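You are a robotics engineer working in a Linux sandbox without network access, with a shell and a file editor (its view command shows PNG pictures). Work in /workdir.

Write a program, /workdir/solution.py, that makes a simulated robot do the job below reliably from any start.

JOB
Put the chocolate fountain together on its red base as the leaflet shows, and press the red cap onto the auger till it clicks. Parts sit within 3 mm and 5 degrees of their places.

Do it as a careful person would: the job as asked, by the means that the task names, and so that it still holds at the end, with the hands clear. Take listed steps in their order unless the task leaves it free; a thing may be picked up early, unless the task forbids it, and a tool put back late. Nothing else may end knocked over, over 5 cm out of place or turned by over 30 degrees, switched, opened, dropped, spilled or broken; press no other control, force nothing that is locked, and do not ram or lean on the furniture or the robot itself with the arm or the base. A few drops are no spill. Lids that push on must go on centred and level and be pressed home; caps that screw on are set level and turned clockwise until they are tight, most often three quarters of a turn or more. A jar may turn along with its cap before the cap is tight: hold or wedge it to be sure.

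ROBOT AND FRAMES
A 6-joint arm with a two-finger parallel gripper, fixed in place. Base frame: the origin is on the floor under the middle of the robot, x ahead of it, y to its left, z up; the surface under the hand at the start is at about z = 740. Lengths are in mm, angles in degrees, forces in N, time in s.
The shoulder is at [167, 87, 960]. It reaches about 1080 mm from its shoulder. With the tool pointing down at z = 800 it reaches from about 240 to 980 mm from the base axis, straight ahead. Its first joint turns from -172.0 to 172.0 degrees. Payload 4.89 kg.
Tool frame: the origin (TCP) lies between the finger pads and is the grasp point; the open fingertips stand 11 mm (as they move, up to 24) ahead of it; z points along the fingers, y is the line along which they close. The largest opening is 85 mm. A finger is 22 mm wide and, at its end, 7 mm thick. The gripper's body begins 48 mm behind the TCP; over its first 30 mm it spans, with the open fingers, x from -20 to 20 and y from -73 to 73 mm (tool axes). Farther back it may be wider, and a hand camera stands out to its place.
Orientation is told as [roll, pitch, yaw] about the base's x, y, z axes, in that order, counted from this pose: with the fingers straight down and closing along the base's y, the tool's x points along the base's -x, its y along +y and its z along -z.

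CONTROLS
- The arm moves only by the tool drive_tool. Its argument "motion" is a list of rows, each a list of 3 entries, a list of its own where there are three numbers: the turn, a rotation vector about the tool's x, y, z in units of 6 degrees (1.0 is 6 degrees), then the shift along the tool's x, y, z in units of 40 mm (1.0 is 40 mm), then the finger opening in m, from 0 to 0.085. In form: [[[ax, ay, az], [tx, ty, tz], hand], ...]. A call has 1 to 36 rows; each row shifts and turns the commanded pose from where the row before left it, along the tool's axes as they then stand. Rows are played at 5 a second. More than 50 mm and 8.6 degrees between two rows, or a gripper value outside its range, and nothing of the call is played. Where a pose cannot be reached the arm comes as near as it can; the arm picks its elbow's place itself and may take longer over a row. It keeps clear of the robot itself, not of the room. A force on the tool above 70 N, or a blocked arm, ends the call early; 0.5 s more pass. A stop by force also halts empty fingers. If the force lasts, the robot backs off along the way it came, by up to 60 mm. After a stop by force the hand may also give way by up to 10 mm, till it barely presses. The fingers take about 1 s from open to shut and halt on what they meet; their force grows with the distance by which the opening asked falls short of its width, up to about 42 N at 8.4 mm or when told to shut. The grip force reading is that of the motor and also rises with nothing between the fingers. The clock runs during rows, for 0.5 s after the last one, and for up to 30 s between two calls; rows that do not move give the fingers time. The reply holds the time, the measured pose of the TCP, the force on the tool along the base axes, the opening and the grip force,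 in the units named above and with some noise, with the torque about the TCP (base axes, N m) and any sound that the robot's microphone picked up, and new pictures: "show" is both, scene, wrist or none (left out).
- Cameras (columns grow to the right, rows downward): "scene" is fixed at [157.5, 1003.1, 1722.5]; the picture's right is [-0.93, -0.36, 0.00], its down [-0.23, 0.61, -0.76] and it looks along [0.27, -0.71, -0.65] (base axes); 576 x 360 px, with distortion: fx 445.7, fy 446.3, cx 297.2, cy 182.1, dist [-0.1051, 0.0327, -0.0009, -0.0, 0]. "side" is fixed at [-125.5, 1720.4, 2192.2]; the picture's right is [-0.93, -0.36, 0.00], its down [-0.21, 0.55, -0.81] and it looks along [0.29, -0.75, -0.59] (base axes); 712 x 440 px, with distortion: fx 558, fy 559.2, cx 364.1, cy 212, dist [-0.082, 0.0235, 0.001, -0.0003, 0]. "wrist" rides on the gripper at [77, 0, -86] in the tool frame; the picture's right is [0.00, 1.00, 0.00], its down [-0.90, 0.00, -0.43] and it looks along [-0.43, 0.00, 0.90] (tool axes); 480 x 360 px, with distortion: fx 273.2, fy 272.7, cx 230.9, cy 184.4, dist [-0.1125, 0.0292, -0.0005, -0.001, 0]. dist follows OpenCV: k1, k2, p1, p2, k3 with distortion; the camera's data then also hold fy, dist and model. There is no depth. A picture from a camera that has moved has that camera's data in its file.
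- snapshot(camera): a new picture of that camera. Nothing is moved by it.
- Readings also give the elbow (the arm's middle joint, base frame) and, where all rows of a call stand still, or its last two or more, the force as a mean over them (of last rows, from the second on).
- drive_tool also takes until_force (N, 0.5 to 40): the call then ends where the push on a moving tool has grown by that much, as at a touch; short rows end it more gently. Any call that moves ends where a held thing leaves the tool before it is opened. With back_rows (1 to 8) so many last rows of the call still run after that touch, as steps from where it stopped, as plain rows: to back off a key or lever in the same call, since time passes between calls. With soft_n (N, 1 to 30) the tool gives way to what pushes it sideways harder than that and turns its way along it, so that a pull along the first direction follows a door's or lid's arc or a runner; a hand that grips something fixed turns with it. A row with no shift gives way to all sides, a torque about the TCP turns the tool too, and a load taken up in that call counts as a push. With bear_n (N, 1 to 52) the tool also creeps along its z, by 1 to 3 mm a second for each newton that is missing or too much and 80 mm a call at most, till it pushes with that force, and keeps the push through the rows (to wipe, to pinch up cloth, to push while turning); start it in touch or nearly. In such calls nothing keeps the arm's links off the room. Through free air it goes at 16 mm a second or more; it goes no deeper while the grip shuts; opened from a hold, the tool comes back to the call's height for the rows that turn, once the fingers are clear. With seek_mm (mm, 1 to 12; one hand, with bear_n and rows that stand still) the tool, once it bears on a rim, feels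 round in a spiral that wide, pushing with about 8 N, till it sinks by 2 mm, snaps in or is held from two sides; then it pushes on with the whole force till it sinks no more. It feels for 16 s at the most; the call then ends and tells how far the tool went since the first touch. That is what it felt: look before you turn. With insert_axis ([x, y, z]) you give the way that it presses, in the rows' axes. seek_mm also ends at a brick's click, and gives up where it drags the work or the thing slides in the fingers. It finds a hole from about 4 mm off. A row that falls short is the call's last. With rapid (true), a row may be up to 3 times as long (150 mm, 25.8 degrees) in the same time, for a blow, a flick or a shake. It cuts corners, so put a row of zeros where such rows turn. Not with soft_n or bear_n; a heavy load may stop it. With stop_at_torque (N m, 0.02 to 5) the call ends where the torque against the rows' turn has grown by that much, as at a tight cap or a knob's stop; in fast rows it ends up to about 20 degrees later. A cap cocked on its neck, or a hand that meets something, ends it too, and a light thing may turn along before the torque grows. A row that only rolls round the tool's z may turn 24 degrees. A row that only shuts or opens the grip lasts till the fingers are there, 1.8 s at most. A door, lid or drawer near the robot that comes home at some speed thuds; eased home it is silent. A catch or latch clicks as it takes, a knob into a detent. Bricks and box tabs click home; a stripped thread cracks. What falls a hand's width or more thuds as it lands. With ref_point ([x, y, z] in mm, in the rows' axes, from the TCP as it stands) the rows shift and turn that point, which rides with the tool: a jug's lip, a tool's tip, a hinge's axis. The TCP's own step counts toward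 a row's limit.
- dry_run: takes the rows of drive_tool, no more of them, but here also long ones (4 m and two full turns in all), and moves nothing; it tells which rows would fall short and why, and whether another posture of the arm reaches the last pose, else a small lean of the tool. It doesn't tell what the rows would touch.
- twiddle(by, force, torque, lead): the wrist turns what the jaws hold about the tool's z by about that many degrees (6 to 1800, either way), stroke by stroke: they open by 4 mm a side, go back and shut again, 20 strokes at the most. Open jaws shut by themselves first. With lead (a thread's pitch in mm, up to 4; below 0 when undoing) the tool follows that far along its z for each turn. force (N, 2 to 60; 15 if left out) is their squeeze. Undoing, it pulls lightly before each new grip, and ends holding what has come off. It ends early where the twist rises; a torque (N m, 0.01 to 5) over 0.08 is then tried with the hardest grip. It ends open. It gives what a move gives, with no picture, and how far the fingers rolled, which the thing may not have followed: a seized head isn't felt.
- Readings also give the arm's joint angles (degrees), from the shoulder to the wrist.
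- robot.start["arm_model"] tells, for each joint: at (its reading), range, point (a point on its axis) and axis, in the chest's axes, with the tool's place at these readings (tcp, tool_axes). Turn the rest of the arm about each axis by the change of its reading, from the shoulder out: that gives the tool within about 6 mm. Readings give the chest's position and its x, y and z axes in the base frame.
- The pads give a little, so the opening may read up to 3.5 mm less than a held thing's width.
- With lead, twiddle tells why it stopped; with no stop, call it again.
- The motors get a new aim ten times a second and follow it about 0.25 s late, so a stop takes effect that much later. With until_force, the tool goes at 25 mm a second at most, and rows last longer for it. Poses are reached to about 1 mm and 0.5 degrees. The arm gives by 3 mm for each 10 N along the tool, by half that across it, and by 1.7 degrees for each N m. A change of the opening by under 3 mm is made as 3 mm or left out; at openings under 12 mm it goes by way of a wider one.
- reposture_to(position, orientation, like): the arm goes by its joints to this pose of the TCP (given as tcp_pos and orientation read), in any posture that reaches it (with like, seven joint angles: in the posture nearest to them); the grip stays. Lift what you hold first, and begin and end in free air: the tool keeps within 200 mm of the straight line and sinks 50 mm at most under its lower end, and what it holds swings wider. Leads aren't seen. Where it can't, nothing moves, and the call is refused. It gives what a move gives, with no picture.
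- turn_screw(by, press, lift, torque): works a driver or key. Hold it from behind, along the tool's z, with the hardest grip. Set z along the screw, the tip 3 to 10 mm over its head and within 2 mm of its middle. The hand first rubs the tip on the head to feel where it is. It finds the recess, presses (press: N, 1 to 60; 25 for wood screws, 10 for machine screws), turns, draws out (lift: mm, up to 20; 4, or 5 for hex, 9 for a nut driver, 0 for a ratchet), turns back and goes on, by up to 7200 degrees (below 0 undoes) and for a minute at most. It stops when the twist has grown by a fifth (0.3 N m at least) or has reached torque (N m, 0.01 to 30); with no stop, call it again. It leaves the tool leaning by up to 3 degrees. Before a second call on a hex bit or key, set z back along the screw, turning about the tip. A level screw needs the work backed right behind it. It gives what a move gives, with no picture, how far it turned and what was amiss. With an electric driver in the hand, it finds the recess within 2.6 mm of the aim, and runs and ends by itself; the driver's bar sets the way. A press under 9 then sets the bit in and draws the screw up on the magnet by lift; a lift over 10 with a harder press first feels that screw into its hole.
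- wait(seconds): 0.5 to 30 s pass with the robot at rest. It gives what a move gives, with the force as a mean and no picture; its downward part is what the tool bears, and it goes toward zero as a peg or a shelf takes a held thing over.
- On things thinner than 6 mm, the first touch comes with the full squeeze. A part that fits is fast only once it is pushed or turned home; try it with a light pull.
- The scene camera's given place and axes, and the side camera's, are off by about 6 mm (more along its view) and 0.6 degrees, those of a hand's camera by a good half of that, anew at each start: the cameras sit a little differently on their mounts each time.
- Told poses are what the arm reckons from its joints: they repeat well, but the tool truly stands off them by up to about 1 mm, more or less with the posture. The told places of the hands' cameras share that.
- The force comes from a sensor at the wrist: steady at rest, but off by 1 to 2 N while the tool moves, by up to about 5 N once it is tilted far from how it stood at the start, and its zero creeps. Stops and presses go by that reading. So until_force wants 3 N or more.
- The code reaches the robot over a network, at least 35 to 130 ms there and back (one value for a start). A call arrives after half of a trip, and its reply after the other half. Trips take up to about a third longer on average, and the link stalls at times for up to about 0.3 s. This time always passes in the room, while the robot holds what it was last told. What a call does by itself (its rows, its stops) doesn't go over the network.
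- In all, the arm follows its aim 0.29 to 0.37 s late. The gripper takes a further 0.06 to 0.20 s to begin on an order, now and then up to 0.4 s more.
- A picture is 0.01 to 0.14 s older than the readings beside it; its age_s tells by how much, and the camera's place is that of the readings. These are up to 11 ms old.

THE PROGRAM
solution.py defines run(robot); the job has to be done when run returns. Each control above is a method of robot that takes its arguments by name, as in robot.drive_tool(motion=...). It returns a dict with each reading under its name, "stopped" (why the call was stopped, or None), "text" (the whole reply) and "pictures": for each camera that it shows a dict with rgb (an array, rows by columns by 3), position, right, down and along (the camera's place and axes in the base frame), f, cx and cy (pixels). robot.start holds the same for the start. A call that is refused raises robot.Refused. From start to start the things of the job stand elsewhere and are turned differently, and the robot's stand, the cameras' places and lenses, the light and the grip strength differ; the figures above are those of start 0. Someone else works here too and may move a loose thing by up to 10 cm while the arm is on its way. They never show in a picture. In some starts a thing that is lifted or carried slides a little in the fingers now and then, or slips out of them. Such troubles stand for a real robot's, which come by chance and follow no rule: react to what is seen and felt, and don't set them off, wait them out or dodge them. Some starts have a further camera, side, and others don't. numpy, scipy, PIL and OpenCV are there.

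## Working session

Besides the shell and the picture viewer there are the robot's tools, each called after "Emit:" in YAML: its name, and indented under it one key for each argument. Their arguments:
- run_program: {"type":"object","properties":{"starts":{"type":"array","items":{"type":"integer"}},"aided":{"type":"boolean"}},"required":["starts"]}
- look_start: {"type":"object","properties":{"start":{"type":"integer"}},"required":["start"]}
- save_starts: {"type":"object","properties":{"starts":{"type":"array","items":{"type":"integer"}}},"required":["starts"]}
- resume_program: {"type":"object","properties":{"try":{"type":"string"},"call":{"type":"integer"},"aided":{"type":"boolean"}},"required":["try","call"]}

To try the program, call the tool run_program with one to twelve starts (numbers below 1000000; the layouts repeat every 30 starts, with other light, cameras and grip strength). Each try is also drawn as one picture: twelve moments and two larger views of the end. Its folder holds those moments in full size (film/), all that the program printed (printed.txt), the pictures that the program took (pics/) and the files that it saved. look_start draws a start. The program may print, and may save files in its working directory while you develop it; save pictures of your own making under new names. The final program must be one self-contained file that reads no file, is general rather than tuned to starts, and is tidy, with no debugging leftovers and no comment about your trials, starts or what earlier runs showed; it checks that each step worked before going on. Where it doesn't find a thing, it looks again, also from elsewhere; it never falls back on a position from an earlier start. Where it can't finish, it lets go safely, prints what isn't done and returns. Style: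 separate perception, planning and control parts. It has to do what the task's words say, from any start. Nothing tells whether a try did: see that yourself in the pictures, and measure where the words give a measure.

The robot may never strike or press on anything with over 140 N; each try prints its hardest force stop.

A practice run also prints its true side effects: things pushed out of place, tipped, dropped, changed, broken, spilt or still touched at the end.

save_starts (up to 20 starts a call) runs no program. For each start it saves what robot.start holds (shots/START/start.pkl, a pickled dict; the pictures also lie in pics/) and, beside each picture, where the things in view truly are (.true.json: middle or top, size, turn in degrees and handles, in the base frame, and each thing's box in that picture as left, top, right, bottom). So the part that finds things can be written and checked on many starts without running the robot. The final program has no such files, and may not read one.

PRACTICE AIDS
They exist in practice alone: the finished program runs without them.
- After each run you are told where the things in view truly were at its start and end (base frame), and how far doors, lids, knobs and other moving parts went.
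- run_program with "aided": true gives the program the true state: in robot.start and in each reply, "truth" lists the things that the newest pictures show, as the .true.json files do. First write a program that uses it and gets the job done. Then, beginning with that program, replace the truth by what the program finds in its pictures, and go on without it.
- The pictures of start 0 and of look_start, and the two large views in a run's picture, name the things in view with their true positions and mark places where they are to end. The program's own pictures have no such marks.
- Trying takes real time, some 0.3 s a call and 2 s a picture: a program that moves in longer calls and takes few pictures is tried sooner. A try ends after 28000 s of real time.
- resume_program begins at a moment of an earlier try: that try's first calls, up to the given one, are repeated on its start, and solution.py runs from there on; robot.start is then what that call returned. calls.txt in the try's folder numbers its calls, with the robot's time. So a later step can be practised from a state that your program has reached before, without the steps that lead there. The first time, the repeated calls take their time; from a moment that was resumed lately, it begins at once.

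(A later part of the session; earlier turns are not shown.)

```bash
cd /workdir && cat src/25_scene.py
```

```text
# ======================================================================================
# Perception: finding the things and keeping track of them
# ======================================================================================

SEEN = 0.3                                       # the least support at which a part counts as seen
ON_A_TOP = (20.0, 20.0, 0.01, 0.01, 0.01, 5.0)   # the give of a thing that can only slide and swivel
TILE = 90.0


def pin_down(guess, views, others):
    """The body near a rough guess, which may be off by 8 mm and 15 degrees, or turned end for end."""
    tips = [np.eye(4)] + [turn(9 * heading(azimuth), guess.middle) for azimuth in range(0, 360, 60)]
    if isinstance(guess.shape, Screw):
        tips = [turn(spin * guess.axis, guess.middle) for spin in range(0, 360, 30)]
    guesses = [guess.moved(tip) for tip in tips]
    rough = best_matches(guesses, views, lattice((7.5, 7.5, 5), 2.5), 1.5, keep=2, others=others)
    if abs(guess.axis[2]) < 0.3:
        rough.append(rough[0].moved(turn(180 * Z, rough[0].middle)))
    return max((fit([body], views, others)[0] for body in rough), key=lambda body: body.support)


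def support_in(view, *bodies, others=()):
    """How well one view bears out the bodies where they are thought to be."""
    return fit(bodies, [view], others, reaches=(2, 1.5), give=(0.1, 0.05))[0].support


def centred(load, planned):
    """The load as the shutting pads leave it: midway between them, and square to them."""
    axis = planned.axis if abs(planned.axis[1]) > 0.5 else unit(load.axis * (1, 0, 1))
    return Body(load.shape.plain, aligned(load.pose, axis, load.middle * (1, 0, 1)) @ shift(-load.shape.middle))


def held_body(view, load, others=()):
    """Where the view shows the load in the tool frame.

    It has most likely slid along its own axis, if at all; a swing between the pads has to fit clearly better.
    """
    upright = turn(-np.degrees(np.arctan2(load.axis[0], load.axis[2])) * Y)
    others = [other.moved(upright @ inverse(view.tool)) for other in others]
    views, load = [view.seen_from(upright)], load.moved(upright)
    pinch = mapped(upright, Z * (fingertip(view.opening) - 8))
    slid = best_matches([load], views, lattice((0, 0.5, 15), 0.5) - 12 * Z, 2.0, others=others, held=True)
    slid = fit(slid, views, others, give=(0.3, 0.3, 1.0, 0.1, 0.1, 0.01))[0]
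    guesses = [load.moved(turn(swing * Y, pinch)) for swing in np.arange(-30, 31, 2.5)]
    swung = best_matches(guesses, views, lattice((12, 0, 15), 1.5) - 5 * Z, 3.0, keep=3, others=others, held=True)
    swung = max((fit([body], views, others, reaches=(5, 4, 3, 2, 2, 1.5, 1.5), give=(2, 0.3, 2, 0.1, 2, 0.1))[0]
                 for body in [*swung, slid]), key=lambda body: body.support)
    log('  slid/swung', slid.support, swung.support)
    return (swung if swung.support > 1.15 * slid.support else slid).moved(inverse(upright))


def revised(load, seen):
    """The load after a look at it; changes as small as the look's own errors are left out."""
    change = inverse(load.pose) @ seen.pose
    aside = max(np.hypot(*point[:2]) for point in mapped(change, np.array([0 * Z, load.shape.middle])))
    if seen.support < SEEN:
        return load
    if aside > 2.2 or angle_between(load.axis, seen.axis) > 3:
        return seen
    return load.moved(shift(load.axis * min(change[2, 3], 0)))


class Scene:
    """What is known of the things on the table."""

    def __init__(self):
        self.board = self.leaflet = None
        self.parts = {}
        self.built = [BASE]
        self.clutter = AUGER_SHAPE.height    # how high things may stand that have not been found yet

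    @property
    def stack(self):
        return [self.parts[part] for part in self.built]

    def things(self, *without):
        """The bodies that stand on the table or the board."""
        return [body for part, body in [(None, self.leaflet), *self.parts.items()] if body and part not in without]

    def inset(self, points):
        """How far the points are inside the board's outline."""
        return (BOARD.halves.sum(0) - np.abs(mapped(inverse(self.board.pose), points)))[..., :2].min(-1)

    def ground(self, points):
        if self.board is None:
            return BOARD_Z
        return np.where(self.inset(points) > -2, BOARD_Z, TABLE_Z)

    def place_of(self, part):
        return Body(part.shape.plain, self.parts[BASE].pose @ shift(Z * part.seat))

    def misfit(self, part):
        """How far the part is from its place: sideways, upwards, and in degrees."""
        body = self.parts[part].moved(inverse(self.place_of(part).pose))
        x, y, z = body.middle - part.shape.middle
        return np.hypot(x, y), z, angle_between(body.axis, Z)

    def is_seated(self, part):
        aside, up, tilt = self.misfit(part)
        return aside < 2.8 and -2.8 < up < (part.guided if part is CAP else 2.8) and tilt < 4.5

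    def add_to_stack(self, part):
        """Take a seated part as one of the built ones, in line with them."""
        place = self.place_of(part)
        self.parts[part] = replace(place, pose=aligned(self.parts[part].pose, place.axis, origin_of(place.pose)))
        self.built.append(part)

    def follow_stack(self, views, others, reach=0.0):
        """Correct where the built parts stand; tells whether the views show them within reach of there."""
        stack = self.stack
        if reach:
            widest = max(stack, key=lambda body: body.shape.radius)
            found = best_matches([widest], views, lattice((reach, reach, 0), 3.0), 2.5, others=others)[0]
            stack = [body.moved(shift(found.middle - widest.middle)) for body in stack]
        fitted = fit(stack, views, others, give=(1.0, 1.0, 0.3, 0.02, 0.02, 0.02))
        log('  stack', fitted[0].support, fitted[0].middle - self.stack[0].middle)
        if fitted[0].support < SEEN:
            return False
        if len(views) > 1 or np.linalg.norm(fitted[0].middle - self.stack[0].middle) > 1.8:
            self.parts.update(zip(self.built, fitted))
        return True

    def stand_upright(self):
        """Take a base that leans by no more than the measurement's error as upright."""
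        base = self.parts[BASE]
        if angle_between(base.axis, Z) < 2:
            self.parts[BASE] = replace(base, pose=aligned(base.pose, Z, base.point(60) - 60 * Z))

    def find_board(self, views, around):
        guesses = [Body(BOARD, shift((*around[:2], TABLE_Z)) @ turn(yaw * Z)) for yaw in range(-20, 21, 4)]
        rough = best_matches(guesses, views, lattice((250, 300, 0), 10.0), 4.0, spacing=24)
        board = fit(rough, views, self.things(), reaches=(8, 6, 4, 3, 2), give=ON_A_TOP)[0]
        if rough[0].support > 0.35:
            self.board = board
        return self.board

    def find_leaflet(self, views):
        behind = self.board.pose @ shift(200 * X)
        guesses = [Body(LEAFLET, behind @ turn(yaw * Z)) for yaw in range(-12, 13, 3)]
        rough = best_matches(guesses, views, lattice((40, 250, 0), 5.0), 2.5, spacing=10)
        leaflet = fit(rough, views, self.things(None), reaches=(5, 4, 3, 2), give=ON_A_TOP)[0]
        if leaflet.support > 0.2:
            self.leaflet = leaflet
        return self.leaflet

    def resting(self, part, spot, fallen):
        """The ways in which the part can rest about the spot."""
        shape, foot = part.shape, np.array([*spot[:2], self.ground(spot)])
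        lying = [shift(foot + Z * shape.radius) @ leaning(azimuth, 90) @ shift(-shape.middle)
                 for azimuth in range(0, 360, 20)]
        if part is CAP:
            poses = lying[:9] + fallen * [shift(foot)]
        elif part is AUGER:
            poses = [shift(foot) @ turn(spin * Z) for spin in range(0, 360, 90)] + fallen * lying
        elif part is TOWER:
            poses = [shift(foot)] + fallen * lying
        else:
            poses = [shift(foot)] + fallen * [shift(foot + 2 * shape.middle) @ turn(180 * X)]
        if part is TOWER and self.leaflet:
            ahead, aside, _ = mapped(inverse(self.leaflet.pose), foot)
            if abs(ahead + 45) <= TILE / 2 and abs(aside) < 260:
                poses += [self.leaflet.pose @ shift((-45, aside, 15)) @ leaning(0, tilt) for tilt in (36, 43, 50)]
        return [Body(shape, pose) for pose in poses]

    def is_free(self, part, body):
        """Whether the body would stand clear of the other things."""
        if self.leaflet:
            ahead, aside, up = mapped(inverse(self.leaflet.pose), body.middle)
            if ahead > 0.55 * up and abs(aside) < 210:
                return False
        return all(np.linalg.norm((body.middle - other.middle)[:2]) > 0.75 * (body.shape.radius + other.shape.radius)
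                   for other in self.things(part, None))

    def search(self, part, views, centre, reach, fallen=False):
        """The part's likeliest body within reach (x, y) of centre, or None."""
        others = self.things(part)
        guesses = [body for spot in centre + lattice((*reach, 0), TILE) for body in self.resting(part, spot, fallen)]
        rough = best_matches(guesses, views, lattice((TILE / 2, TILE / 2, 0), 5.0), 2.5, keep=12,
                             tone="red" if part is CAP else None)
        distinct = []
        for body in rough:
            if self.is_free(part, body) and all(np.linalg.norm(body.middle - b.middle) > 10 for b in distinct):
                distinct.append(body)
        found = [pin_down(body, views, others) for body in distinct[:3]]
        return max(found, key=lambda body: body.support, default=None)
```

```bash
cd /workdir && cat src/30_planning.py
```

```text
# ======================================================================================
# Planning
# ======================================================================================

APPROACH = 55.0                 # length of the straight way into a grip and out of it
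TAKING_ROOM = 14.0              # by how much the fingers open wider than the part to take it
LEAVING_ROOM = 8.0              # and to leave it
FIRM_INSET = 22.0               # how far inside the board's edge the middle of the base has to stand
NUDGE = 45.0                    # the farthest that the base is moved to get there
ROW_TURN = 8.0                  # the most that one row turns the tool
SIGHT = turn(-14 * Y)           # its z is a line of sight, in the tool frame, that passes clear of the fingers


def subdivided(path, stride):
    """The path with poses put in, no more than stride apart."""
    poses = [path[0]]
    for start, end in zip(path, path[1:]):
        travel, rotation = origin_of(end) - origin_of(start), rotation_of(inverse(start) @ end)
        count = int(np.ceil(max(np.linalg.norm(travel) / stride, np.linalg.norm(rotation) / ROW_TURN) - 1e-3))
        poses += [shift(travel * k / count) @ start @ turn(rotation * k / count) for k in range(1, count + 1)]
    return poses


def backed_off(tool, distance=APPROACH):
    return tool @ shift(-distance * Z)


class Kinematics:
    """The arm's joint angles for a tool pose, elbow up and wrist as at the start."""

    def __init__(self, start):
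        model = start["arm_model"]
        point, axis = np.array(model["point"]), np.array(model["axis"])
        self.foot = start["chest position"] + point[0]
        self.limits = np.delete(model["range"], 2, axis=0) + np.array([(5, -5), (5, -5), (14, -8),
                                                                      (90, -20), (190, -10), (6, -6)])
        self.upper, self.fore = (np.linalg.norm(np.cross(point[b] - point[a], axis[1])) for a, b in ((1, 3), (3, 4)))
        self.side = (point[5] - point[0]) @ axis[1]
        self.link = (point[5] - point[6]) @ axis[5]
        self.hand = (model["tcp"] - point[5]) @ axis[6]

    def solve(self, tool):
        """The joint angles and the middles of the wrist's housings, or None if the pose is out of reach."""
        across, along = tool[:3, 0], axis_of(tool)
        wrist = origin_of(tool) - self.hand * along - self.foot
        pan = azimuth_of(wrist) - np.degrees(np.arcsin(min(self.side / np.hypot(*wrist[:2]), 1)))
        ahead, aside = heading(pan), heading(pan + 90)
        link = unit(np.cross(aside, along))
        end = wrist + self.link * link
        out, up = end @ ahead, end[2]
        bend = np.arccos(np.clip((out ** 2 + up ** 2 - self.upper ** 2 - self.fore ** 2)
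                                 / (2 * self.upper * self.fore), -1, 1))
        lean = np.arctan2(out, up) - np.arctan2(self.fore * np.sin(bend), self.upper + self.fore * np.cos(bend))
        joints = np.degrees([np.radians(pan), lean, bend, lean + bend + np.arctan2(-link[2], -link @ ahead),
                             np.arccos(np.clip(along @ aside, -1, 1)),
                             np.arctan2(np.cross(link, across) @ along, link @ across)])
        if out < 150 or (joints < self.limits[:, 0]).any() or (joints > self.limits[:, 1]).any():
            return None
        return joints, self.foot + np.array([wrist, end, end - self.side * aside])

    def follows(self, path):
        """Whether the arm can go through the poses without a joint flipping over."""
        solutions = [self.solve(tool) for tool in path]
        return all(solutions) and np.abs(np.diff([joints for joints, _ in solutions], axis=0)).max(initial=0) < 60

    def strain(self, tool):
        """A measure of how awkward the arm's posture is."""
        _, _, bend, _, swing, roll = self.solve(tool)[0]
        return (roll / 120) ** 2 + ((swing - 90) / 60) ** 2 + (max(45 - bend, 0) / 25) ** 2


@dataclass(frozen=True, eq=False)
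class Grip:
    """A way to hold a part: its body in the tool frame, and how wide it is between the pads."""

    part: Part
    load: Body
    width: float
    cost: float


def side_grips(part):
    """Grips across the part's axis, with the tool along that axis or slanted to it."""
    for (rank, (lowest, width)), slant in product(enumerate(part.holds), (0, 25, 35, 45, 55, 65, 75, 90)):
        cosine, sine = np.cos(np.radians(slant)), np.sin(np.radians(slant))
        for depth, side in product((11, 7, 3), (1, -1)) if slant else [(11, 1)]:
            height = lowest + depth * cosine + FINGER_HALF_WIDTH * sine
            pose = shift(Z * (fingertip(width) - depth)) @ turn((180 - side * slant) * Y) @ shift(-height * Z)
            yield Grip(part, Body(part.shape, pose), width, rank / 2 + slant / 25 + (11 - depth) / 12 + (side < 0) / 4)


def end_grips(part):
    """Grips by the two ends, for a short part that lies where its sides can't be reached."""
    width = part.shape.height
    for offset, depth in product((0, 4, -4, 8, -8), (7, 3)):
        pose = shift((offset, 0, fingertip(width) - depth)) @ turn(90 * X) @ shift(-part.shape.middle)
        for flip in (0, 180):
            yield Grip(part, Body(part.shape, turn(flip * Z) @ pose), width, 1 + abs(offset) / 6 + (7 - depth) / 6)


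@dataclass(frozen=True, eq=False)
class Move:
    """A tool pose at which a part is taken or left, the pose in free air from which the hand
    comes, and the one to which it goes on."""

    grip: Grip
    before: np.ndarray
    tool: np.ndarray
    after: np.ndarray
    cost: float


class Planner:
    """Chooses viewpoints, grips and routes that the arm reaches and that keep clear of the scene."""

    def __init__(self, start, scene, mount):
        self.kinematics, self.scene, self.mount = Kinematics(start), scene, mount

    def clearance(self, tool, opening, things, load=None):
        """The least distance (up to 50) of the hand, the wrist and the load from the things."""
        boxes = np.concatenate([finger_boxes(opening), HAND_BOXES])
        housings, to_tool, least = self.kinematics.solve(tool)[1], inverse(tool), 50.0
        for thing in things:
            if np.linalg.norm(thing.middle - housings, axis=1).min() < thing.extent + HOUSING_RADIUS + least:
                least = min(least, np.linalg.norm(thing.skin[:, None] - housings, axis=2).min() - HOUSING_RADIUS)
            points = mapped(to_tool, thing.skin)
            near = points[(np.abs(points - (20, 0, -85)) < np.array([85, 75, 115]) + least).all(1)][:, None]
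            gaps = np.maximum(np.maximum(boxes[:, 0] - near, near - boxes[:, 1]), 0)
            least = np.sqrt((gaps ** 2).sum(2).min(initial=max(least, 0) ** 2))
            if load:
                near = points[np.linalg.norm(points - load.middle, axis=1) < load.extent + least]
                least = load.shape.distance(mapped(inverse(load.pose), near)).min(initial=least)
        return least

    def headroom(self, tool, opening, load=None):
        """The least height of the hand, the wrist and the load over the board or the table."""
        boxes = np.concatenate([finger_boxes(opening), HAND_BOXES])
        corners = [np.where(upper, boxes[:, 1], boxes[:, 0]) for upper in product((False, True), repeat=3)]
        points = np.concatenate([mapped(tool, np.concatenate(corners + ([load.skin] if load else []))),
                                 self.kinematics.solve(tool)[1] - HOUSING_RADIUS * Z])
        return (points[:, 2] - self.scene.ground(points)).min() - self.scene.clutter

    def leeway(self, tool, opening, things, load=None):
        return min(self.clearance(tool, opening, things, load), self.headroom(tool, opening, load))

    def route(self, start, goal, opening, things, load=None):
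        """A clear path from start to goal, as low as may be, or None."""
        ends = [self.leeway(tool, opening, things, load) if self.kinematics.solve(tool) else 0 for tool in (start, goal)]
        rotation = rotation_of(inverse(start) @ goal)
        turns = [rotation, rotation - 360 * unit(rotation)][:1 + int(np.linalg.norm(rotation) > 10)]
        rises, draws = (None, 0, 40, 80, 130, 190, 260), (0, 0.12, 0.25)
        for (growth, ample), rise, draw, rotation in product(((0.15, 30), (0, 30), (0, 8)), rises, draws, turns):
            above = [origin_of(tool) * (1 - draw, 1 - draw, 1) for tool in (start, goal)]
            if rise is not None:
                above = [np.array([x, y, max(start[2, 3], goal[2, 3]) + rise]) for x, y, _ in above]
            between = [frame((start @ turn(share * rotation))[:3, :3], above[0] + share * (above[1] - above[0]))
                       for share in (0, 1 / 3, 2 / 3, 1)]
            path = [start, *between, goal]
            poses = subdivided(path, 20.0)[1:]
            if self.kinematics.follows(poses) and all(
                    self.leeway(tool, opening, things, load) >= min(ample, *(
                        0.8 * end + growth * np.linalg.norm(origin_of(tool - pose)) for end, pose in zip(ends, (start, goal))))
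                    for tool in poses):
                return path[1:]
        return None

    def viewpoints(self, target, way, distance, things, spin=0):
        """Tool poses from which the camera sees the target from about that way and that far, best first."""
        options = []
        swings = [(0, 0), *product((10, 20, 32), range(0, 360, 45))]
        for (swing, azimuth), scale, twist in product(swings, (1, 1.25, 0.85), (0, 40, -40, 90, -90)):
            options.append((swing / 10 + abs(scale - 1) * 5 + abs(twist) / 80, swing, azimuth, scale, twist))
        for _, swing, azimuth, scale, twist in sorted(options):
            towards = axis_of(aligned(np.eye(4), way) @ leaning(azimuth, swing))
            tool = aligned(turn((azimuth_of(target) + spin + twist) * Z) @ TOOL_DOWN, -towards) @ inverse(SIGHT)
            eye = target + towards * distance * scale
            tool = shift(eye - mapped(tool, origin_of(self.mount.pose))) @ tool
            if self.kinematics.solve(tool) and self.leeway(tool, FULL_OPENING, things) > 25:
                yield tool

    def vantage_points(self, view, hover, load):
        """Tool poses about hover, those first from which most of the fountain shows past the load."""
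        def showing(tool):
            return sum(len(view.seen_from(tool).trace(body, 5.0, [load.moved(tool)])[0]) for body in self.scene.stack)

        offsets = ((0, 0, -110), (-110, 0, -70), (-40, 150, -110), (-40, -150, -110))
        return sorted((hover @ shift(offset) for offset in offsets), key=showing, reverse=True)

    def best_move(self, grip, body, course, room, limit):
        """The cheapest move at the body, if any costs less than limit; course(tool) gives its free-air poses."""
        square = shift(origin_of(body.pose)) @ turn(azimuth_of(body.axis) * Z) @ turn(angle_between(body.axis, Z) * Y)
        moves = []
        for spin in range(0, 360, 15):
            tool = square @ turn(spin * Z) @ inverse(grip.load.pose)
            before, after = course(tool)
            if tool[2, 2] < 0.1 and self.kinematics.follows([before, tool, after]):
                moves.append(Move(grip, before, tool, after, max(map(self.kinematics.strain, (before, tool, after)))))
        best, things, opening = None, self.scene.things(grip.part), grip.width + room
        for move in sorted(moves, key=lambda move: move.cost):
            if move.cost >= limit:
                break
            gap = min(self.headroom(move.tool, grip.width), self.headroom(move.tool, opening))
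            if gap < 1 or self.clearance(move.tool, opening, [body]) < 1:
                continue
            cost = move.cost + 2 / gap
            for tool in [move.tool, *subdivided([move.before, move.tool, move.after], 25.0)]:
                if cost < limit:
                    gap = self.clearance(tool, opening, things)
                    cost = max(cost, move.cost + 10 / gap) if gap > 1.5 else np.inf
            if cost < limit:
                best, limit = replace(move, cost=cost), cost
        return best

    def taking(self, grip, lift, limit=np.inf):
        body = self.scene.parts[grip.part]
        return self.best_move(grip, body, lambda tool: (backed_off(tool), shift(lift) @ tool), TAKING_ROOM, limit)

    def leaving(self, grip, goal, rise, limit=np.inf):
        return self.best_move(grip, goal, lambda tool: (shift(rise) @ tool, backed_off(tool)), LEAVING_ROOM, limit)

    def transfer(self, grips, lift, goal, rise):
        """The best move that takes a part such that it can then be left at goal, or None."""
        best, limit = None, np.inf
        for grip in sorted(grips, key=lambda grip: grip.cost):
            take = grip.cost < limit and self.taking(grip, lift, limit - grip.cost)
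            leave = take and self.leaving(grip, goal, rise, limit - grip.cost - take.cost)
            if leave:
                best, limit = take, grip.cost + take.cost + leave.cost
        return best

    def free_spots(self, part):
        """Places on the board, the roomiest first."""
        spots = mapped(self.scene.board.pose, lattice((80, 300, 0), 20.0) + BOARD_THICKNESS * Z)
        others = np.concatenate([thing.skin[::5] for thing in self.scene.things(part)])
        room = np.linalg.norm((spots[:, None] - others)[..., :2], axis=2).min(1)
        way = np.linalg.norm(spots - self.scene.parts[part].middle, axis=1)
        return spots[np.argsort(way / 10 - np.minimum(room, 120))]

    def firm_place(self):
        """A level place for the base, near by and away from the board's edge; None if it stands so already."""
        def footing(points):
            inset = self.scene.inset(points)
            return np.maximum(inset, FIRM_INSET - BASE_SHAPE.radius - inset)

        base = self.scene.parts[BASE]
        foot = origin_of(base.pose)
        if footing(foot) > FIRM_INSET and angle_between(base.axis, Z) < 2:
            return None
        spots = base.middle + lattice((NUDGE, NUDGE, 0), 2.0)
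        spots[:, 2] = self.scene.ground(spots)
        others = np.concatenate([thing.skin[::3] for thing in self.scene.things(BASE)])
        room = np.linalg.norm((spots[:, None] - others)[..., :2], axis=2).min(1) - BASIN_SHAPE.radius
        way = np.linalg.norm((spots - base.middle)[:, :2], axis=1)
        merit = np.minimum(footing(spots), 2 * FIRM_INSET) + 3 * np.minimum(room, 10) - way / 10
        return replace(base, pose=aligned(base.pose, Z, spots[np.where(way <= NUDGE, merit, -np.inf).argmax()]))
```

```bash
cd /workdir && cat src/40_control.py src/50_job.py
```

```text
# ======================================================================================
# Control
# ======================================================================================

FAST, SLOW, GUARDED, CREEP = 44.0, 10.0, 4.0, 2.0    # mm a row
TOUCH = 5.0                                          # the push at which a guarded move stops
MAX_ROWS = 36


class Arm:
    """Drives the tool along paths and keeps track of the commanded pose."""

    def __init__(self, robot):
        self.robot, self.reading = robot, robot.start
        self.aim, self.opening, self.clicked = self.tool, FULL_OPENING, False
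        picture = robot.start["pictures"]["wrist"]
        axes = Rotation.from_matrix(np.array([picture[name] for name in ("right", "down", "along")]).T).as_matrix()
        self.mount = Mount(inverse(self.tool) @ frame(axes, picture["position"]))

    @property
    def tool(self):
        axes = Rotation.from_euler("xyz", self.reading["orientation"], degrees=True).as_matrix()
        return frame(axes, self.reading["tcp_pos"]) @ TOOL_DOWN

    @property
    def width(self):
        return self.reading["grip_width"]

    def drive(self, path=(), stride=FAST, rest=0, show="none", **options):
        """Follow the path, then stand still for some rows; tells whether it went without a stop."""
        poses = subdivided([self.aim, *path], stride)
        poses += [poses[-1]] * rest
        while len(poses) > 1:
            part, poses = poses[:MAX_ROWS + 1], poses[MAX_ROWS:]
            steps = [inverse(start) @ end for start, end in zip(part, part[1:])]
            rows = [[(rotation_of(step) / 6).tolist(), (origin_of(step) / 40).tolist(), self.opening / 1000]
                    for step in steps]
            self.reading = self.robot.drive_tool(motion=rows, show=show if len(poses) <= 1 else "none", **options)
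            self.clicked |= any(sound in str(self.reading.get("heard")) for sound in ("snap", "click"))
            self.settle(part)
            if self.reading["stopped"]:
                return False
        return True

    def settle(self, poses):
        """Work out where the commanded pose has come to lie on the poses just played."""
        tool, self.aim = self.tool, poses[-1]
        if self.reading["stopped"]:
            self.aim = min(subdivided(poses, 0.2), key=lambda pose: np.linalg.norm(origin_of(pose - tool)))
        off = inverse(self.aim) @ tool
        if np.linalg.norm(origin_of(off)) > 1.2 or np.linalg.norm(rotation_of(off)) > 0.5:
            self.aim = tool

    def touch(self, goal, stride=CREEP, force=TOUCH):
        """Go straight towards goal; tells whether something was met."""
        return not self.drive([goal], stride, until_force=force)

    def feel(self, way):
        """Feel round for the hole that the held part has missed, pushing along way."""
        self.drive(rest=4, bear_n=9, seek_mm=4, insert_axis=(way @ self.aim[:3, :3]).tolist())
        self.drive([shift(-6 * way) @ self.aim], GUARDED)

    def set_fingers(self, opening):
        self.opening = min(opening, FULL_OPENING)
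        self.drive(rest=3)

    def look(self, path=()):
        """Follow the path and take a picture at its end; None if the arm was stopped."""
        if self.drive(path, rest=3, show="wrist"):
            return View(self.reading["pictures"]["wrist"], self.tool, self.width, self.mount)
        return None

# ======================================================================================
# The job
# ======================================================================================

ATTEMPTS = 5
HOVER = 12.0                    # how far over the point of entry a part is lined up
LIFT = 40.0
HOME = 2.0                      # the gap over its place at which a part is down
WORK_AREAS = ((700, 100), (620, -200), (620, 380), (480, 100))
SEARCH_ORDER = (BASIN, LARGE_TIER, MIDDLE_TIER, SMALL_TIER, CROWN, AUGER, CAP, TOWER)
CALIBRATION_LOOKS = ((180, 30, 0), (110, 25, 70), (30, 12, 135), (0, 0, 0), (250, 28, -70), (200, 10, -135))


def log(*a):
    pass


class Setback(Exception):
    """A step has not worked, and may be tried again."""


class Job:
    def __init__(self, robot):
        self.arm, self.scene = Arm(robot), Scene()
        self.planner = Planner(robot.start, self.scene, self.arm.mount)
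        self.grip, self.stack_in_doubt = None, False

    # ---- Getting about and looking ----

    @property
    def obstacles(self):
        return self.scene.things(self.grip.part) if self.grip else self.scene.things()

    def route_to(self, tool, opening=None):
        load, width = (self.grip.load, self.grip.width) if self.grip else (None, opening or self.arm.opening)
        return self.planner.route(self.arm.aim, tool, width, self.obstacles, load)

    def look_from(self, path):
        if path is None:
            raise Setback("there is no clear way for the arm")
        view = self.arm.look(path)
        if view is None:
            raise Setback("the arm was stopped on its way")
        return view

    def look_at(self, target, way, distance, spin=0, body=None):
        """A picture of the target, from a place where no other thing hides the body."""
        if self.arm.opening < FULL_OPENING and self.planner.leeway(self.arm.aim, FULL_OPENING, self.obstacles) > 8:
            self.arm.opening = FULL_OPENING
        blockers = [thing for thing in self.obstacles if body and np.hypot(*(thing.middle - body.middle)[:2]) > 15]
        for tool in self.planner.viewpoints(target, way, distance, self.obstacles, spin):
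            eye = origin_of(tool @ self.arm.mount.pose)
            if body and any(thing.hides(body.point(body.shape.height)[None], eye)[0] for thing in blockers):
                continue
            path = self.route_to(tool)
            if path:
                return self.look_from(path)
        raise Setback("there is no place to look from")

    def overview(self, rows=(-70, 110), span=290):
        """Pictures that cover the board and the table round it."""
        views = []
        for count, ahead in enumerate(rows):
            for aside in (-span, 0, span)[::(-1) ** count]:
                target = mapped(self.scene.board.pose, np.array([ahead, aside, 0]))
                views.append(self.look_at(target, axis_of(leaning(180, 14)), 420))
        return views

    def close_views(self, body):
        home = -heading(azimuth_of(body.middle))
        if abs(body.axis[2]) < 0.3:
            ways = [Z + 0.7 * body.axis, Z - 0.7 * body.axis]
        else:
            middle = unit(Z + body.axis * np.sign(body.axis[2]) + 0.4 * home)
            ways = [middle + side * np.cross(Z, home) for side in (0.42, -0.42)]
        ways.sort(key=lambda way: -way @ (origin_of(self.arm.aim) - body.middle))
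        return [self.look_at(body.middle, unit(way), 150 + 1.2 * body.extent, body=body) for way in ways]

    # ---- Finding things ----

    def survey(self):
        scene, views = self.scene, []
        for x, y in WORK_AREAS:
            views.append(self.look_at(np.array([x, y, TABLE_Z]), axis_of(leaning(180, 20)), 560))
            if scene.find_board(views, (x, y)):
                break
        else:
            raise Setback("the board is not to be seen")
        views = self.overview()
        scene.find_board(views, scene.board.middle)
        scene.find_leaflet(views)
        if not self.search(BASE, views):
            raise Setback("the base is not to be seen")
        self.calibrate()
        scene.find_board(views, scene.board.middle)
        scene.find_leaflet(views)
        for part in SEARCH_ORDER:
            self.search(part, views)
        scene.clutter = 0.0

    def search(self, part, views, fallen=False):
        """Look for the part in pictures of the whole table; tells whether it is there."""
        self.scene.parts.pop(part, None)
        body = self.scene.search(part, views, self.scene.board.middle, (270, 540) if fallen else (200, 480), fallen)
        log('search', part.name, body and (body.middle, body.axis, round(float(body.support), 2)))
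        if body and body.support > 0.7 * SEEN:
            self.scene.parts[part] = body
        return part in self.scene.parts

    def calibrate(self):
        """Look at the base with the hand turned in many ways, and so learn how the camera sits."""
        base, views = self.scene.parts[BASE], []
        for azimuth, tilt, spin in CALIBRATION_LOOKS:
            way = axis_of(leaning(azimuth_of(base.middle) + azimuth, tilt))
            views.append(self.look_at(base.point(60), way, 270, spin))
        mount, others = self.arm.mount.pose, self.scene.things(BASE)
        rough = best_matches([base], views, lattice((9, 9, 9), 3.0), 3.0)
        base = fit(rough, views, others, reaches=(10, 8, 6, 4, 4, 3, 2, 2, 1.5, 1.5), calibrate=True)[0]
        supports = [support_in(view, base, others=others) for view in views]
        log('calibrated', origin_of(self.arm.mount.pose), base.middle, angle_between(base.axis, Z), np.array(supports))
        log('MOUNT', self.arm.mount.pose.tolist())
        if min(supports) < SEEN:
            self.arm.mount.pose = mount
            raise Setback("the base did not keep still for the calibration")
        self.scene.parts[BASE] = base
        self.scene.stand_upright()

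    def find(self, part, around):
        """Look for a part that is not where it was: first round about that place, then all over the table."""
        scene = self.scene
        scene.parts.pop(part, None)
        scene.clutter = part.shape.height
        spot = np.array([*around[:2], BOARD_Z])
        views = [self.look_at(spot, axis_of(leaning(azimuth_of(spot) + way, 20)), 380) for way in (120, 240)]
        body = scene.search(part, views, spot, (TILE, TILE), fallen=True)
        log('near search', body and (body.middle, body.axis, body.support))
        if part is not BASE and np.hypot(*(scene.stack[0].middle - spot)[:2]) < TILE:
            on_top = pin_down(scene.place_of(part), views, scene.things())
            log('on top', on_top.middle, on_top.support)
            body = on_top if body is None or on_top.support > body.support else body
        if body and body.support > 1.3 * SEEN:
            scene.parts[part] = body
        else:
            self.search(part, self.overview(), fallen=True)
        scene.clutter = 0.0

    def inspect(self, part):
        """Measure the part from close by, and look for it if it is not where it was; gives the views."""
        scene = self.scene
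        for attempt in range(3):
            if attempt:
                self.find(part, scene.parts.get(part, scene.board).middle)
            guess = scene.parts.get(part)
            if guess and guess.support:
                views, others = self.close_views(guess), scene.things(part)
                body = pin_down(guess, views, others)
                supports = [support_in(view, body, others=others) for view in views]
                log('inspect', part.name, body.middle, body.axis, np.array(supports), 'moved', body.middle - guess.middle)
                if min(supports) > SEEN:
                    scene.parts[part] = body
                    return views
        raise Setback(f"the {part.name} is not to be found")

    def find_stack(self):
        """Find the fountain anew."""
        scene = self.scene
        if scene.built == [BASE]:
            self.level_base()
        elif not (scene.follow_stack(self.overview(), [], reach=110)
                  and scene.follow_stack(self.close_views(scene.stack[-1]), [], reach=6)):
            raise Setback("the fountain is not to be found")
        self.stack_in_doubt = False

    # ---- Handling ----

    @property
    def holding(self):
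        return abs(self.arm.width - self.grip.width) < 4

    @property
    def held(self):
        return self.grip.load.moved(self.arm.tool)

    def take(self, move, views):
        """Grip a part and lift it."""
        arm, scene, grip = self.arm, self.scene, move.grip
        planned, others = scene.parts[grip.part], scene.things(grip.part)
        path = self.route_to(move.before, max(arm.opening, grip.width + TAKING_ROOM))
        arm.opening = grip.width + TAKING_ROOM
        view = self.look_from(path)
        body = fit([planned], [*views, view], others)[0]
        support = support_in(view, body, others=others)
        log('pre-grasp', support, body.middle - planned.middle, 'slant', grip.load.axis, move.cost)
        if support < 0.8 * SEEN:
            scene.parts[grip.part] = replace(planned, support=0.0)
            raise Setback(f"the {grip.part.name} has moved")
        scene.parts[grip.part] = body
        tool = shift(body.middle - planned.middle) @ move.tool
        arm.touch(tool, GUARDED)
        if np.linalg.norm(origin_of(arm.tool - tool)) < 3:
            arm.set_fingers(0)
        if arm.opening or abs(arm.width - grip.width) > 3:
            arm.set_fingers(grip.width + TAKING_ROOM)
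            arm.drive([move.before], SLOW)
            raise Setback(f"the fingers did not close on the {grip.part.name}")
        self.grip = replace(grip, load=centred(body.moved(inverse(arm.tool)), grip.load))
        if not arm.drive([shift(origin_of(move.after - move.tool)) @ arm.aim], SLOW):
            raise Setback(f"the {grip.part.name} did not come up")

    def check_load(self, view):
        if not self.holding:
            raise Setback(f"the {self.grip.part.name} has slipped out")
        load = held_body(view, self.grip.load, self.scene.stack if self.grip.part is not BASE else ())
        log('load', load.support, load.middle - self.grip.load.middle, angle_between(load.axis, self.grip.load.axis), 'used', revised(self.grip.load, load).middle - self.grip.load.middle)
        self.grip = replace(self.grip, load=revised(self.grip.load, load))

    def tool_for(self, goal):
        """The tool pose, turned the least from the present one, that puts the load at goal."""
        load = self.grip.load.pose
        return aligned(self.arm.aim @ load, goal.axis, origin_of(goal.pose)) @ inverse(load)

    def release(self, body):
        arm, grip = self.arm, self.grip
        arm.set_fingers(grip.width + LEAVING_ROOM)
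        self.scene.parts[grip.part], self.grip = replace(body, support=SEEN), None
        arm.drive([backed_off(arm.aim)], SLOW)

    def set_down(self, goal):
        """Lower the load, which hangs over goal, until it stands, and let go of it."""
        self.check_load(self.look_from([]))
        tool = self.tool_for(goal)
        if not self.arm.drive([shift(max(self.held.middle[2] - goal.middle[2], HOVER) * Z) @ tool], SLOW):
            raise Setback("the arm was stopped on its way")
        self.arm.touch(shift(-12 * Z) @ tool, GUARDED)
        self.release(replace(self.held, shape=self.grip.part.shape))

    def park(self):
        """Put the load back where it was taken, or on a free place of the board."""
        part = self.grip.part
        goals = [self.scene.resting(part, spot, False)[0] for spot in self.planner.free_spots(part)[:100:20]]
        if self.scene.misfit(part)[0] > BASIN_SHAPE.radius and self.scene.parts[part].axis[2] > 0.9:
            goals.insert(0, self.scene.parts[part])
        for goal in goals:
            move = self.planner.leaving(self.grip, goal, LIFT * Z)
            path = move and self.route_to(move.before)
            if path:
                self.look_from(path)
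                return self.set_down(goal)
        raise Setback(f"there is no place for the {part.name}")

    def confirm_stack(self, view, hover):
        """Check that the fountain is under the load, with a look from farther off if need be."""
        if self.scene.follow_stack([view], [self.held]):
            return
        for tool in self.planner.vantage_points(view, hover, self.grip.load):
            path = self.route_to(tool)
            if path:
                if self.scene.follow_stack([self.look_from(path)], [self.held], reach=6):
                    return
                break
        self.stack_in_doubt = True
        raise Setback("the fountain is not where it was")

    def line_up(self):
        """Bring the load over its place on the fountain."""
        part = self.grip.part
        for attempt in range(4):
            goal = self.scene.place_of(part)
            rise = goal.axis * (part.entry + HOVER)
            move = self.planner.leaving(self.grip, goal, rise)
            if move is None:
                raise Setback(f"the {part.name} can't be put on as it is held")
            view = self.look_from(self.route_to(move.before))
            self.check_load(view)
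            if attempt == 0:
                self.confirm_stack(view, move.before)
            hover = shift(rise) @ self.tool_for(self.scene.place_of(part))
            off = inverse(self.arm.aim) @ hover
            log('hover', move.cost, origin_of(off), rotation_of(off))
            if np.linalg.norm(origin_of(off)) < 8 and np.linalg.norm(rotation_of(off)) < 4:
                self.arm.drive([hover], SLOW)
                return
        raise Setback(f"the {part.name} keeps slipping")

    def lower(self):
        """Lower the load down the fountain's axis; tells whether it got to its place."""
        arm, part = self.arm, self.grip.part
        goal = self.scene.place_of(part)

        def gap():
            return (origin_of(self.held.pose) - origin_of(goal.pose)) @ goal.axis

        def push(force):
            arm.touch(shift(-(gap() + 4 + force / 2) * goal.axis) @ arm.aim, GUARDED, force)
            if not self.holding:
                raise Setback(f"the {self.grip.part.name} has slipped out")
            log('gap', gap())
            return gap()

        if push(TOUCH) < HOME or push(2 * TOUCH) < part.guided:
            return True
        self.check_load(self.look_from([]))
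        if gap() < part.guided:
            return True
        arm.feel(-goal.axis)
        return push(TOUCH) < part.guided

    def put_on(self):
        part = self.grip.part
        for _ in range(3):
            self.line_up()
            hover = self.arm.aim
            if self.lower():
                self.release(self.scene.place_of(part))
                return
            self.arm.drive([hover], SLOW)
        raise Setback(f"the {part.name} does not go on")

    def recover(self):
        """Get the hand free after a setback."""
        self.arm.drive(rest=3)
        if self.grip and self.holding:
            self.park() if self.grip.part is not BASE else self.set_down(self.scene.parts[BASE])
        elif self.grip:
            log('DROPPED at', self.held.middle)
            self.scene.parts[self.grip.part], self.grip = replace(self.held, support=0.0), None
            self.arm.set_fingers(FULL_OPENING)

    def persist(self, step, *arguments):
        """Do a step, and try it again after a setback."""
        for _ in range(ATTEMPTS):
            try:
                if self.grip or _:
                    self.recover()
                if self.stack_in_doubt:
                    self.find_stack()
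                return step(*arguments)
            except Setback as setback:
                log('SETBACK', setback)
                last = setback
        raise last

    # ---- The steps ----

    def level_base(self):
        """Stand the base firmly on the board, if it is perched on the edge."""
        views = self.inspect(BASE)
        self.scene.stand_upright()
        goal = self.planner.firm_place()
        if goal is None:
            return
        log('LEVEL', origin_of(goal.pose), self.scene.inset(origin_of(self.scene.parts[BASE].pose)), self.scene.inset(origin_of(goal.pose)))
        move = self.planner.taking(next(side_grips(BASE)), HOVER * Z)
        if move is None:
            raise Setback("the base is out of the fingers' reach")
        self.take(move, views)
        self.set_down(goal)
        self.inspect(BASE)
        self.scene.stand_upright()

    def install(self, part):
        """Put the part on, until the pictures show it in its place."""
        scene = self.scene
        for _ in range(4):
            views = self.inspect(part)
            on_top = scene.misfit(part)[0] < 15
            if on_top:
                scene.follow_stack(views, [scene.parts[part]], reach=9)
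                log('misfit', part.name, np.array(scene.misfit(part)))
            goal = scene.place_of(part)
            if scene.is_seated(part):
                scene.add_to_stack(part)
                return
            rise = goal.axis * (part.entry + HOVER)
            lift = rise - scene.misfit(part)[1] * goal.axis if on_top else LIFT * Z
            move = self.planner.transfer(side_grips(part), lift, goal, rise)
            if move:
                self.take(move, views)
                self.arm.clicked = False
                self.put_on()
            else:
                self.lay_out(part, views)
        raise Setback(f"the {part.name} does not stay on")

    def lay_out(self, part, views):
        """Move a part that can't be put on from where it lies to a free place on the board."""
        grips = [*side_grips(part), *(end_grips(part) if part is CAP else ())]
        for spot in self.planner.free_spots(part)[:60:20]:
            goal = self.scene.resting(part, spot, False)[0]
            move = self.planner.transfer(grips, LIFT * Z, goal, LIFT * Z)
            if move:
                log('LAY OUT', spot)
                self.take(move, views)
                self.look_from(self.route_to(self.planner.leaving(move.grip, goal, LIFT * Z).before))
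                self.set_down(goal)
                return
        raise Setback(f"the {part.name} is out of the fingers' reach")

    def press_cap(self):
        """Press on the cap with the shut fingertips, harder and harder, until it clicks."""
        arm, cap = self.arm, self.scene.parts[CAP]
        if arm.clicked:
            return
        top = cap.point(CAP_SHAPE.height + fingertip(0))
        tool = aligned(turn(azimuth_of(top) * Z) @ TOOL_DOWN, -cap.axis, top)
        path = self.route_to(backed_off(tool, 30))
        arm.opening = 0
        self.look_from(path)
        if arm.touch(backed_off(tool, -8), CREEP):
            for force in (15, 25, 35, 44, 52):
                if not arm.clicked:
                    arm.drive(rest=8, bear_n=force)
        arm.drive([backed_off(tool, 60)], SLOW)
        if not arm.clicked:
            raise Setback("the cap has not clicked")

    def check_all(self):
        views = self.close_views(self.scene.parts[SMALL_TIER])
        log('final', self.scene.follow_stack(views, [], reach=6))

    def run(self):
        try:
            self.persist(self.survey)
            if self.planner.firm_place():
                self.persist(self.level_base)
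            for part in ORDER[1:]:
                self.persist(self.install, part)
            self.persist(self.press_cap)
            self.persist(self.check_all)
            print("done")
        except Setback as setback:
            print("not done:", setback)


def run(robot):
    Job(robot).run()
```

```bash
cd /workdir && cat dev/debug.py dev/kit.py dev/plankit.py dev/heldset.py dev/sub.py build.sh; ls runs; ls runs/013_start0 | head -20
```

```text
import pickle, time
np.set_printoptions(precision=2, suppress=True, linewidth=200)
_n = [0, 0]
_TRUTH = {}
def log(*a):
    _n[1] += a[0] in ('SETBACK', 'near search')
    open('log.txt', 'a').write(' '.join(str(round(x, 2)) if isinstance(x, float) else str(x) for x in a) + '\n')
_STD = ('text','truth','pictures','t','tcp_pos','orientation','force','torque','grip_width','grasp_force','joint angles','elbow','chest position','chest axes','mean force','stopped')
class Spy:
    def __init__(self, robot): self.robot, self.start, self.Refused = robot, robot.start, robot.Refused
    def __getattr__(self, name):
        def call(**k):
            d = getattr(self.robot, name)(**k); _n[0] += 1
            ex = {a: b for a, b in d.items() if a not in _STD and not a.startswith('joints allow') and not a.startswith('stopped')}
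            opt = {a: b for a, b in k.items() if a not in ('motion', 'show')}
            log('   #%d' % _n[0], d.get('t'), len(k.get('motion', ())), opt or '', d.get('tcp_pos'), d.get('orientation'), 'F', d.get('force'), 'w', d.get('grip_width'), (d.get('stopped') or '')[:110], ex or '')
            for t in d.get('truth') or (): _TRUTH[t['name']] = t
            if d.get('pictures'):
                pickle.dump({a: b for a, b in d.items() if a != 'text'}, open('p%03d.pkl' % _n[0], 'wb'))
            if d.get('t', 0) > 720 or _n[1] > 6: raise SystemError('dev limit')
            return d
        return call

_run = run
def run(robot):
    import traceback
    t0 = time.process_time()
    try: _run(Spy(robot))
    except Exception: log(traceback.format_exc()); print(traceback.format_exc()[-400:])
    log('cpu', time.process_time() - t0)
import sys,glob,pickle,os,time,json
sys.path.insert(0,'/workdir')
exec(''.join(open(f).read() for f in sorted(glob.glob('/workdir/src/*.py'))))
from mont import mont
np.set_printoptions(precision=2,suppress=True,linewidth=200)
MOUNT0=frame(Rotation.from_matrix(np.array([[0,1,0],[-0.9024,0,-0.4309],[-0.4309,0,0.9024]]).T).as_matrix(),(77,0,-86.6))
KEY=dict(base=BASE,basin=BASIN,au=AUGER,tw=TOWER,lt=LARGE_TIER,mt=MIDDLE_TIER,st=SMALL_TIER,cr=CROWN,cap=CAP)
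TN=dict(base='fountain base',basin='fountain basin',au='auger',tw='fountain tower',lt='large tier',mt='middle tier',st='small tier',cr='fountain crown',cap='auger cap')
def load(f,mount,mode='tool'):
    d=pickle.load(open(f,'rb')); w=d['pic']
    cam=frame(Rotation.from_matrix(np.array([w['right'],w['down'],w['along']]).T).as_matrix(),w['position'])
    tool=frame(d['R'],d['p'])
    if mode=='cam': tool=cam@inverse(MOUNT0)
    if mode=='mix': tool=frame((cam@inverse(MOUNT0))[:3,:3],d['p'])
    return View(w,tool,d['w'],mount)
def truth(s):
    T={}
    for f in glob.glob(f'/workdir/shots/{s%30}/pics/*.true.json'):
        for t in json.load(open(f))['things']: T[t['name']]=t
    if os.path.exists(f'/workdir/runs/008_start{s%30}/truth.pkl'): T.update(pickle.load(open(f'/workdir/runs/008_start{s%30}/truth.pkl','rb')))
    return T
def draw(view,bodies,S=3,crop=None,others=(),fingers=False,gam=0.8):
    im=cv2.resize((255*(view.rgb[:,:,::-1]/255)**gam).astype('u1'),None,fx=S,fy=S,interpolation=cv2.INTER_CUBIC)
    for b in bodies:
        P,u,n,sg=view.trace(b,3.0,[*others,*(o for o in bodies if o is not b)])
        if not len(u): continue
        m,c=view.layer(b.shape.tone).nearest_edge(u,n,sg,1.5)
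        for p,mm,cc in zip(u,m,c):
            cv2.circle(im,tuple(np.round(((p+0.5)*S-0.5)).astype(int)),1 if S>2 else 0,(0,255,0) if abs(mm)<0.7 and cc>0.4 else (255,0,255),-1)
    if fingers:
        for box in finger_boxes(view.opening):
            c=view.lens(mapped(inverse(view.mount.pose),np.array(list(product(*box.T)))))
            cv2.polylines(im,[cv2.convexHull(np.round((c+.5)*S-.5).astype(np.int32))],True,(255,255,0))
    if crop:
        c=np.clip(view.project(bodies[0].middle),crop,np.array([480,360])-crop).astype(int); im=im[(c[1]-crop)*S:(c[1]+crop)*S,(c[0]-crop)*S:(c[0]+crop)*S]
    return im.copy()
def rload(d,n,mount):
    r=pickle.load(open(f'/workdir/runs/{d}/p{n:03d}.pkl','rb'))
    tool=frame(Rotation.from_euler('xyz',r['orientation'],degrees=True).as_matrix(),r['tcp_pos'])@TOOL_DOWN
    v=View(r['pictures']['wrist'],tool,r['grip_width'],mount); v.truth={t['name']:t for t in r.get('truth') or ()}
    return v
def mount_of(d,o):
    v=pickle.load(open(f'/workdir/runs/{d}/p001.pkl','rb')); return Mount(frame(MOUNT0[:3,:3],o))
load_=load
import ast,re
def run_mount(d):
    for l in open(f'/workdir/runs/{d}/log.txt'):
        if l.startswith('MOUNT'): m=Mount(np.array(ast.literal_eval(l[6:])))
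    return m
def looks(d,pat,k=2):
    """numbers of the k picture calls before each log line that matches"""
    out,last=[],[]
    for l in open(f'/workdir/runs/{d}/log.txt'):
        m=re.match(r'   #(\d+)',l)
        if m and os.path.exists(f'/workdir/runs/{d}/p{int(m[1]):03d}.pkl'): last.append(int(m[1]))
        elif re.search(pat,l): out.append((last[-k:],l.strip()))
    return out
def tbody(view,k):
    t=view.truth[TN[k]]; p=KEY[k]; return Body(p.shape,shift(t['centre'])@shift(-p.shape.middle))
exec(open('/workdir/dev/kit.py').read())
st=pickle.load(open('shots/7/start.pkl','rb')); K=Kinematics(st)
def true_scene(s):
    T=truth(s); sc=Scene(); t=T['dark draining board']; sc.board=Body(BOARD,shift((*t['centre'][:2],740))@turn(Z*(t['yaw']+90)))
    t=T['fountain leaflet']; sc.leaflet=Body(LEAFLET,shift((*t['centre'][:2],TABLE_Z))@turn(Z*(t['yaw']+90))@shift(-96*X))
    for k,p in KEY.items():
        t=T[TN[k]]; sc.parts[p]=Body(p.shape,shift(t['centre'])@leaning(0 if k=='tw' else 180,0 if k=='base' else t['tilt'])@shift(-p.shape.middle))
    return sc
exec(open('/workdir/dev/kit.py').read())
NAME={p.name:k for k,p in KEY.items()}
def tool_of_line(l):
    a,b=re.findall(r'\[[-\d., ]+\] \[[-\d., ]+\] F',l)[0][:-2].split('] ['); p=ast.literal_eval(a+']'); o=ast.literal_eval('['+b)
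    return frame(Rotation.from_euler('xyz',o,degrees=True).as_matrix(),p)@TOOL_DOWN
def heldset(runs):
    out=[]
    for d in runs:
        m=run_mount(d); L=open(f'/workdir/runs/{d}/log.txt').read().split('\n'); last=None; cur=None
        for i,l in enumerate(L):
            mm=re.match(r'   #(\d+)',l)
            if mm and os.path.exists(f'/workdir/runs/{d}/p{int(mm[1]):03d}.pkl'): last=int(mm[1])
            if l.startswith('inspect'):
                name=l[8:l.index('[')].strip(); v=re.findall(r'\[([-\d. ]+)\]',l); mid,ax=[np.array(x.split(),float) for x in v[:2]]; p=KEY[NAME[name]]
                body=Body(p.shape,aligned(np.eye(4),unit(ax),mid)@shift(-p.shape.middle))
            if l.startswith('pre-grasp') and i+2<len(L) and L[i+2].startswith('   #') and L[i+1].startswith('   #'):
                v=re.findall(r'\[([-\d. ]+)\]',l); b=body.moved(shift(np.array(v[0].split(),float))); load=b.moved(inverse(tool_of_line(L[i+2]))); cur=(NAME[name],centred(load,load)); stage=0
            if l.startswith('gap'): stage=1
            if l.startswith('SETBACK'): cur=None
            if l.startswith('load') and cur: out.append((d,last,cur[0],cur[1],stage,m))
    return out
def sub(f,a,b):
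    f='/workdir/src/'+f; s=open(f).read(); assert s.count(a)==1,(f,a,s.count(a)); open(f,'w').write(s.replace(a,b))
def between(f,a,b,new):
    f='/workdir/src/'+f; s=open(f).read(); i=s.index(a); j=s.index(b,i+1) if b else len(s); open(f,'w').write(s[:i]+new+s[j:])
#!/bin/sh
# build.sh [extra files]: concatenates src/*.py (and dev extras) into solution.py
cd /workdir && cat src/*.py "$@" > solution.py && python -m py_compile solution.py && rm -rf __pycache__
003_start2
004_start7
005_start7
006_start7
007_start7
008_start10
008_start14
008_start2
008_start23
008_start28
008_start3
008_start4
008_start7
009_start7
010_start7
011_start0
011_start1
011_start10
011_start11
011_start14
011_start2
011_start28
011_start3
011_start4
011_start5
011_start6
011_start9
012_start10
012_start11
012_start12
012_start13
012_start15
012_start19
012_start2
012_start22
012_start23
012_start26
012_start7
012_start8
013_start0
013_start10
013_start11
013_start12
013_start16
013_start17
013_start19
013_start2
013_start22
013_start23
013_start7
013_start8
calls.txt
film
film.png
log.txt
p001.pkl
p002.pkl
p003.pkl
p004.pkl
p005.pkl
p006.pkl
p007.pkl
p008.pkl
p009.pkl
p010.pkl
p011.pkl
p012.pkl
p013.pkl
p014.pkl
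p015.pkl
p016.pkl
```

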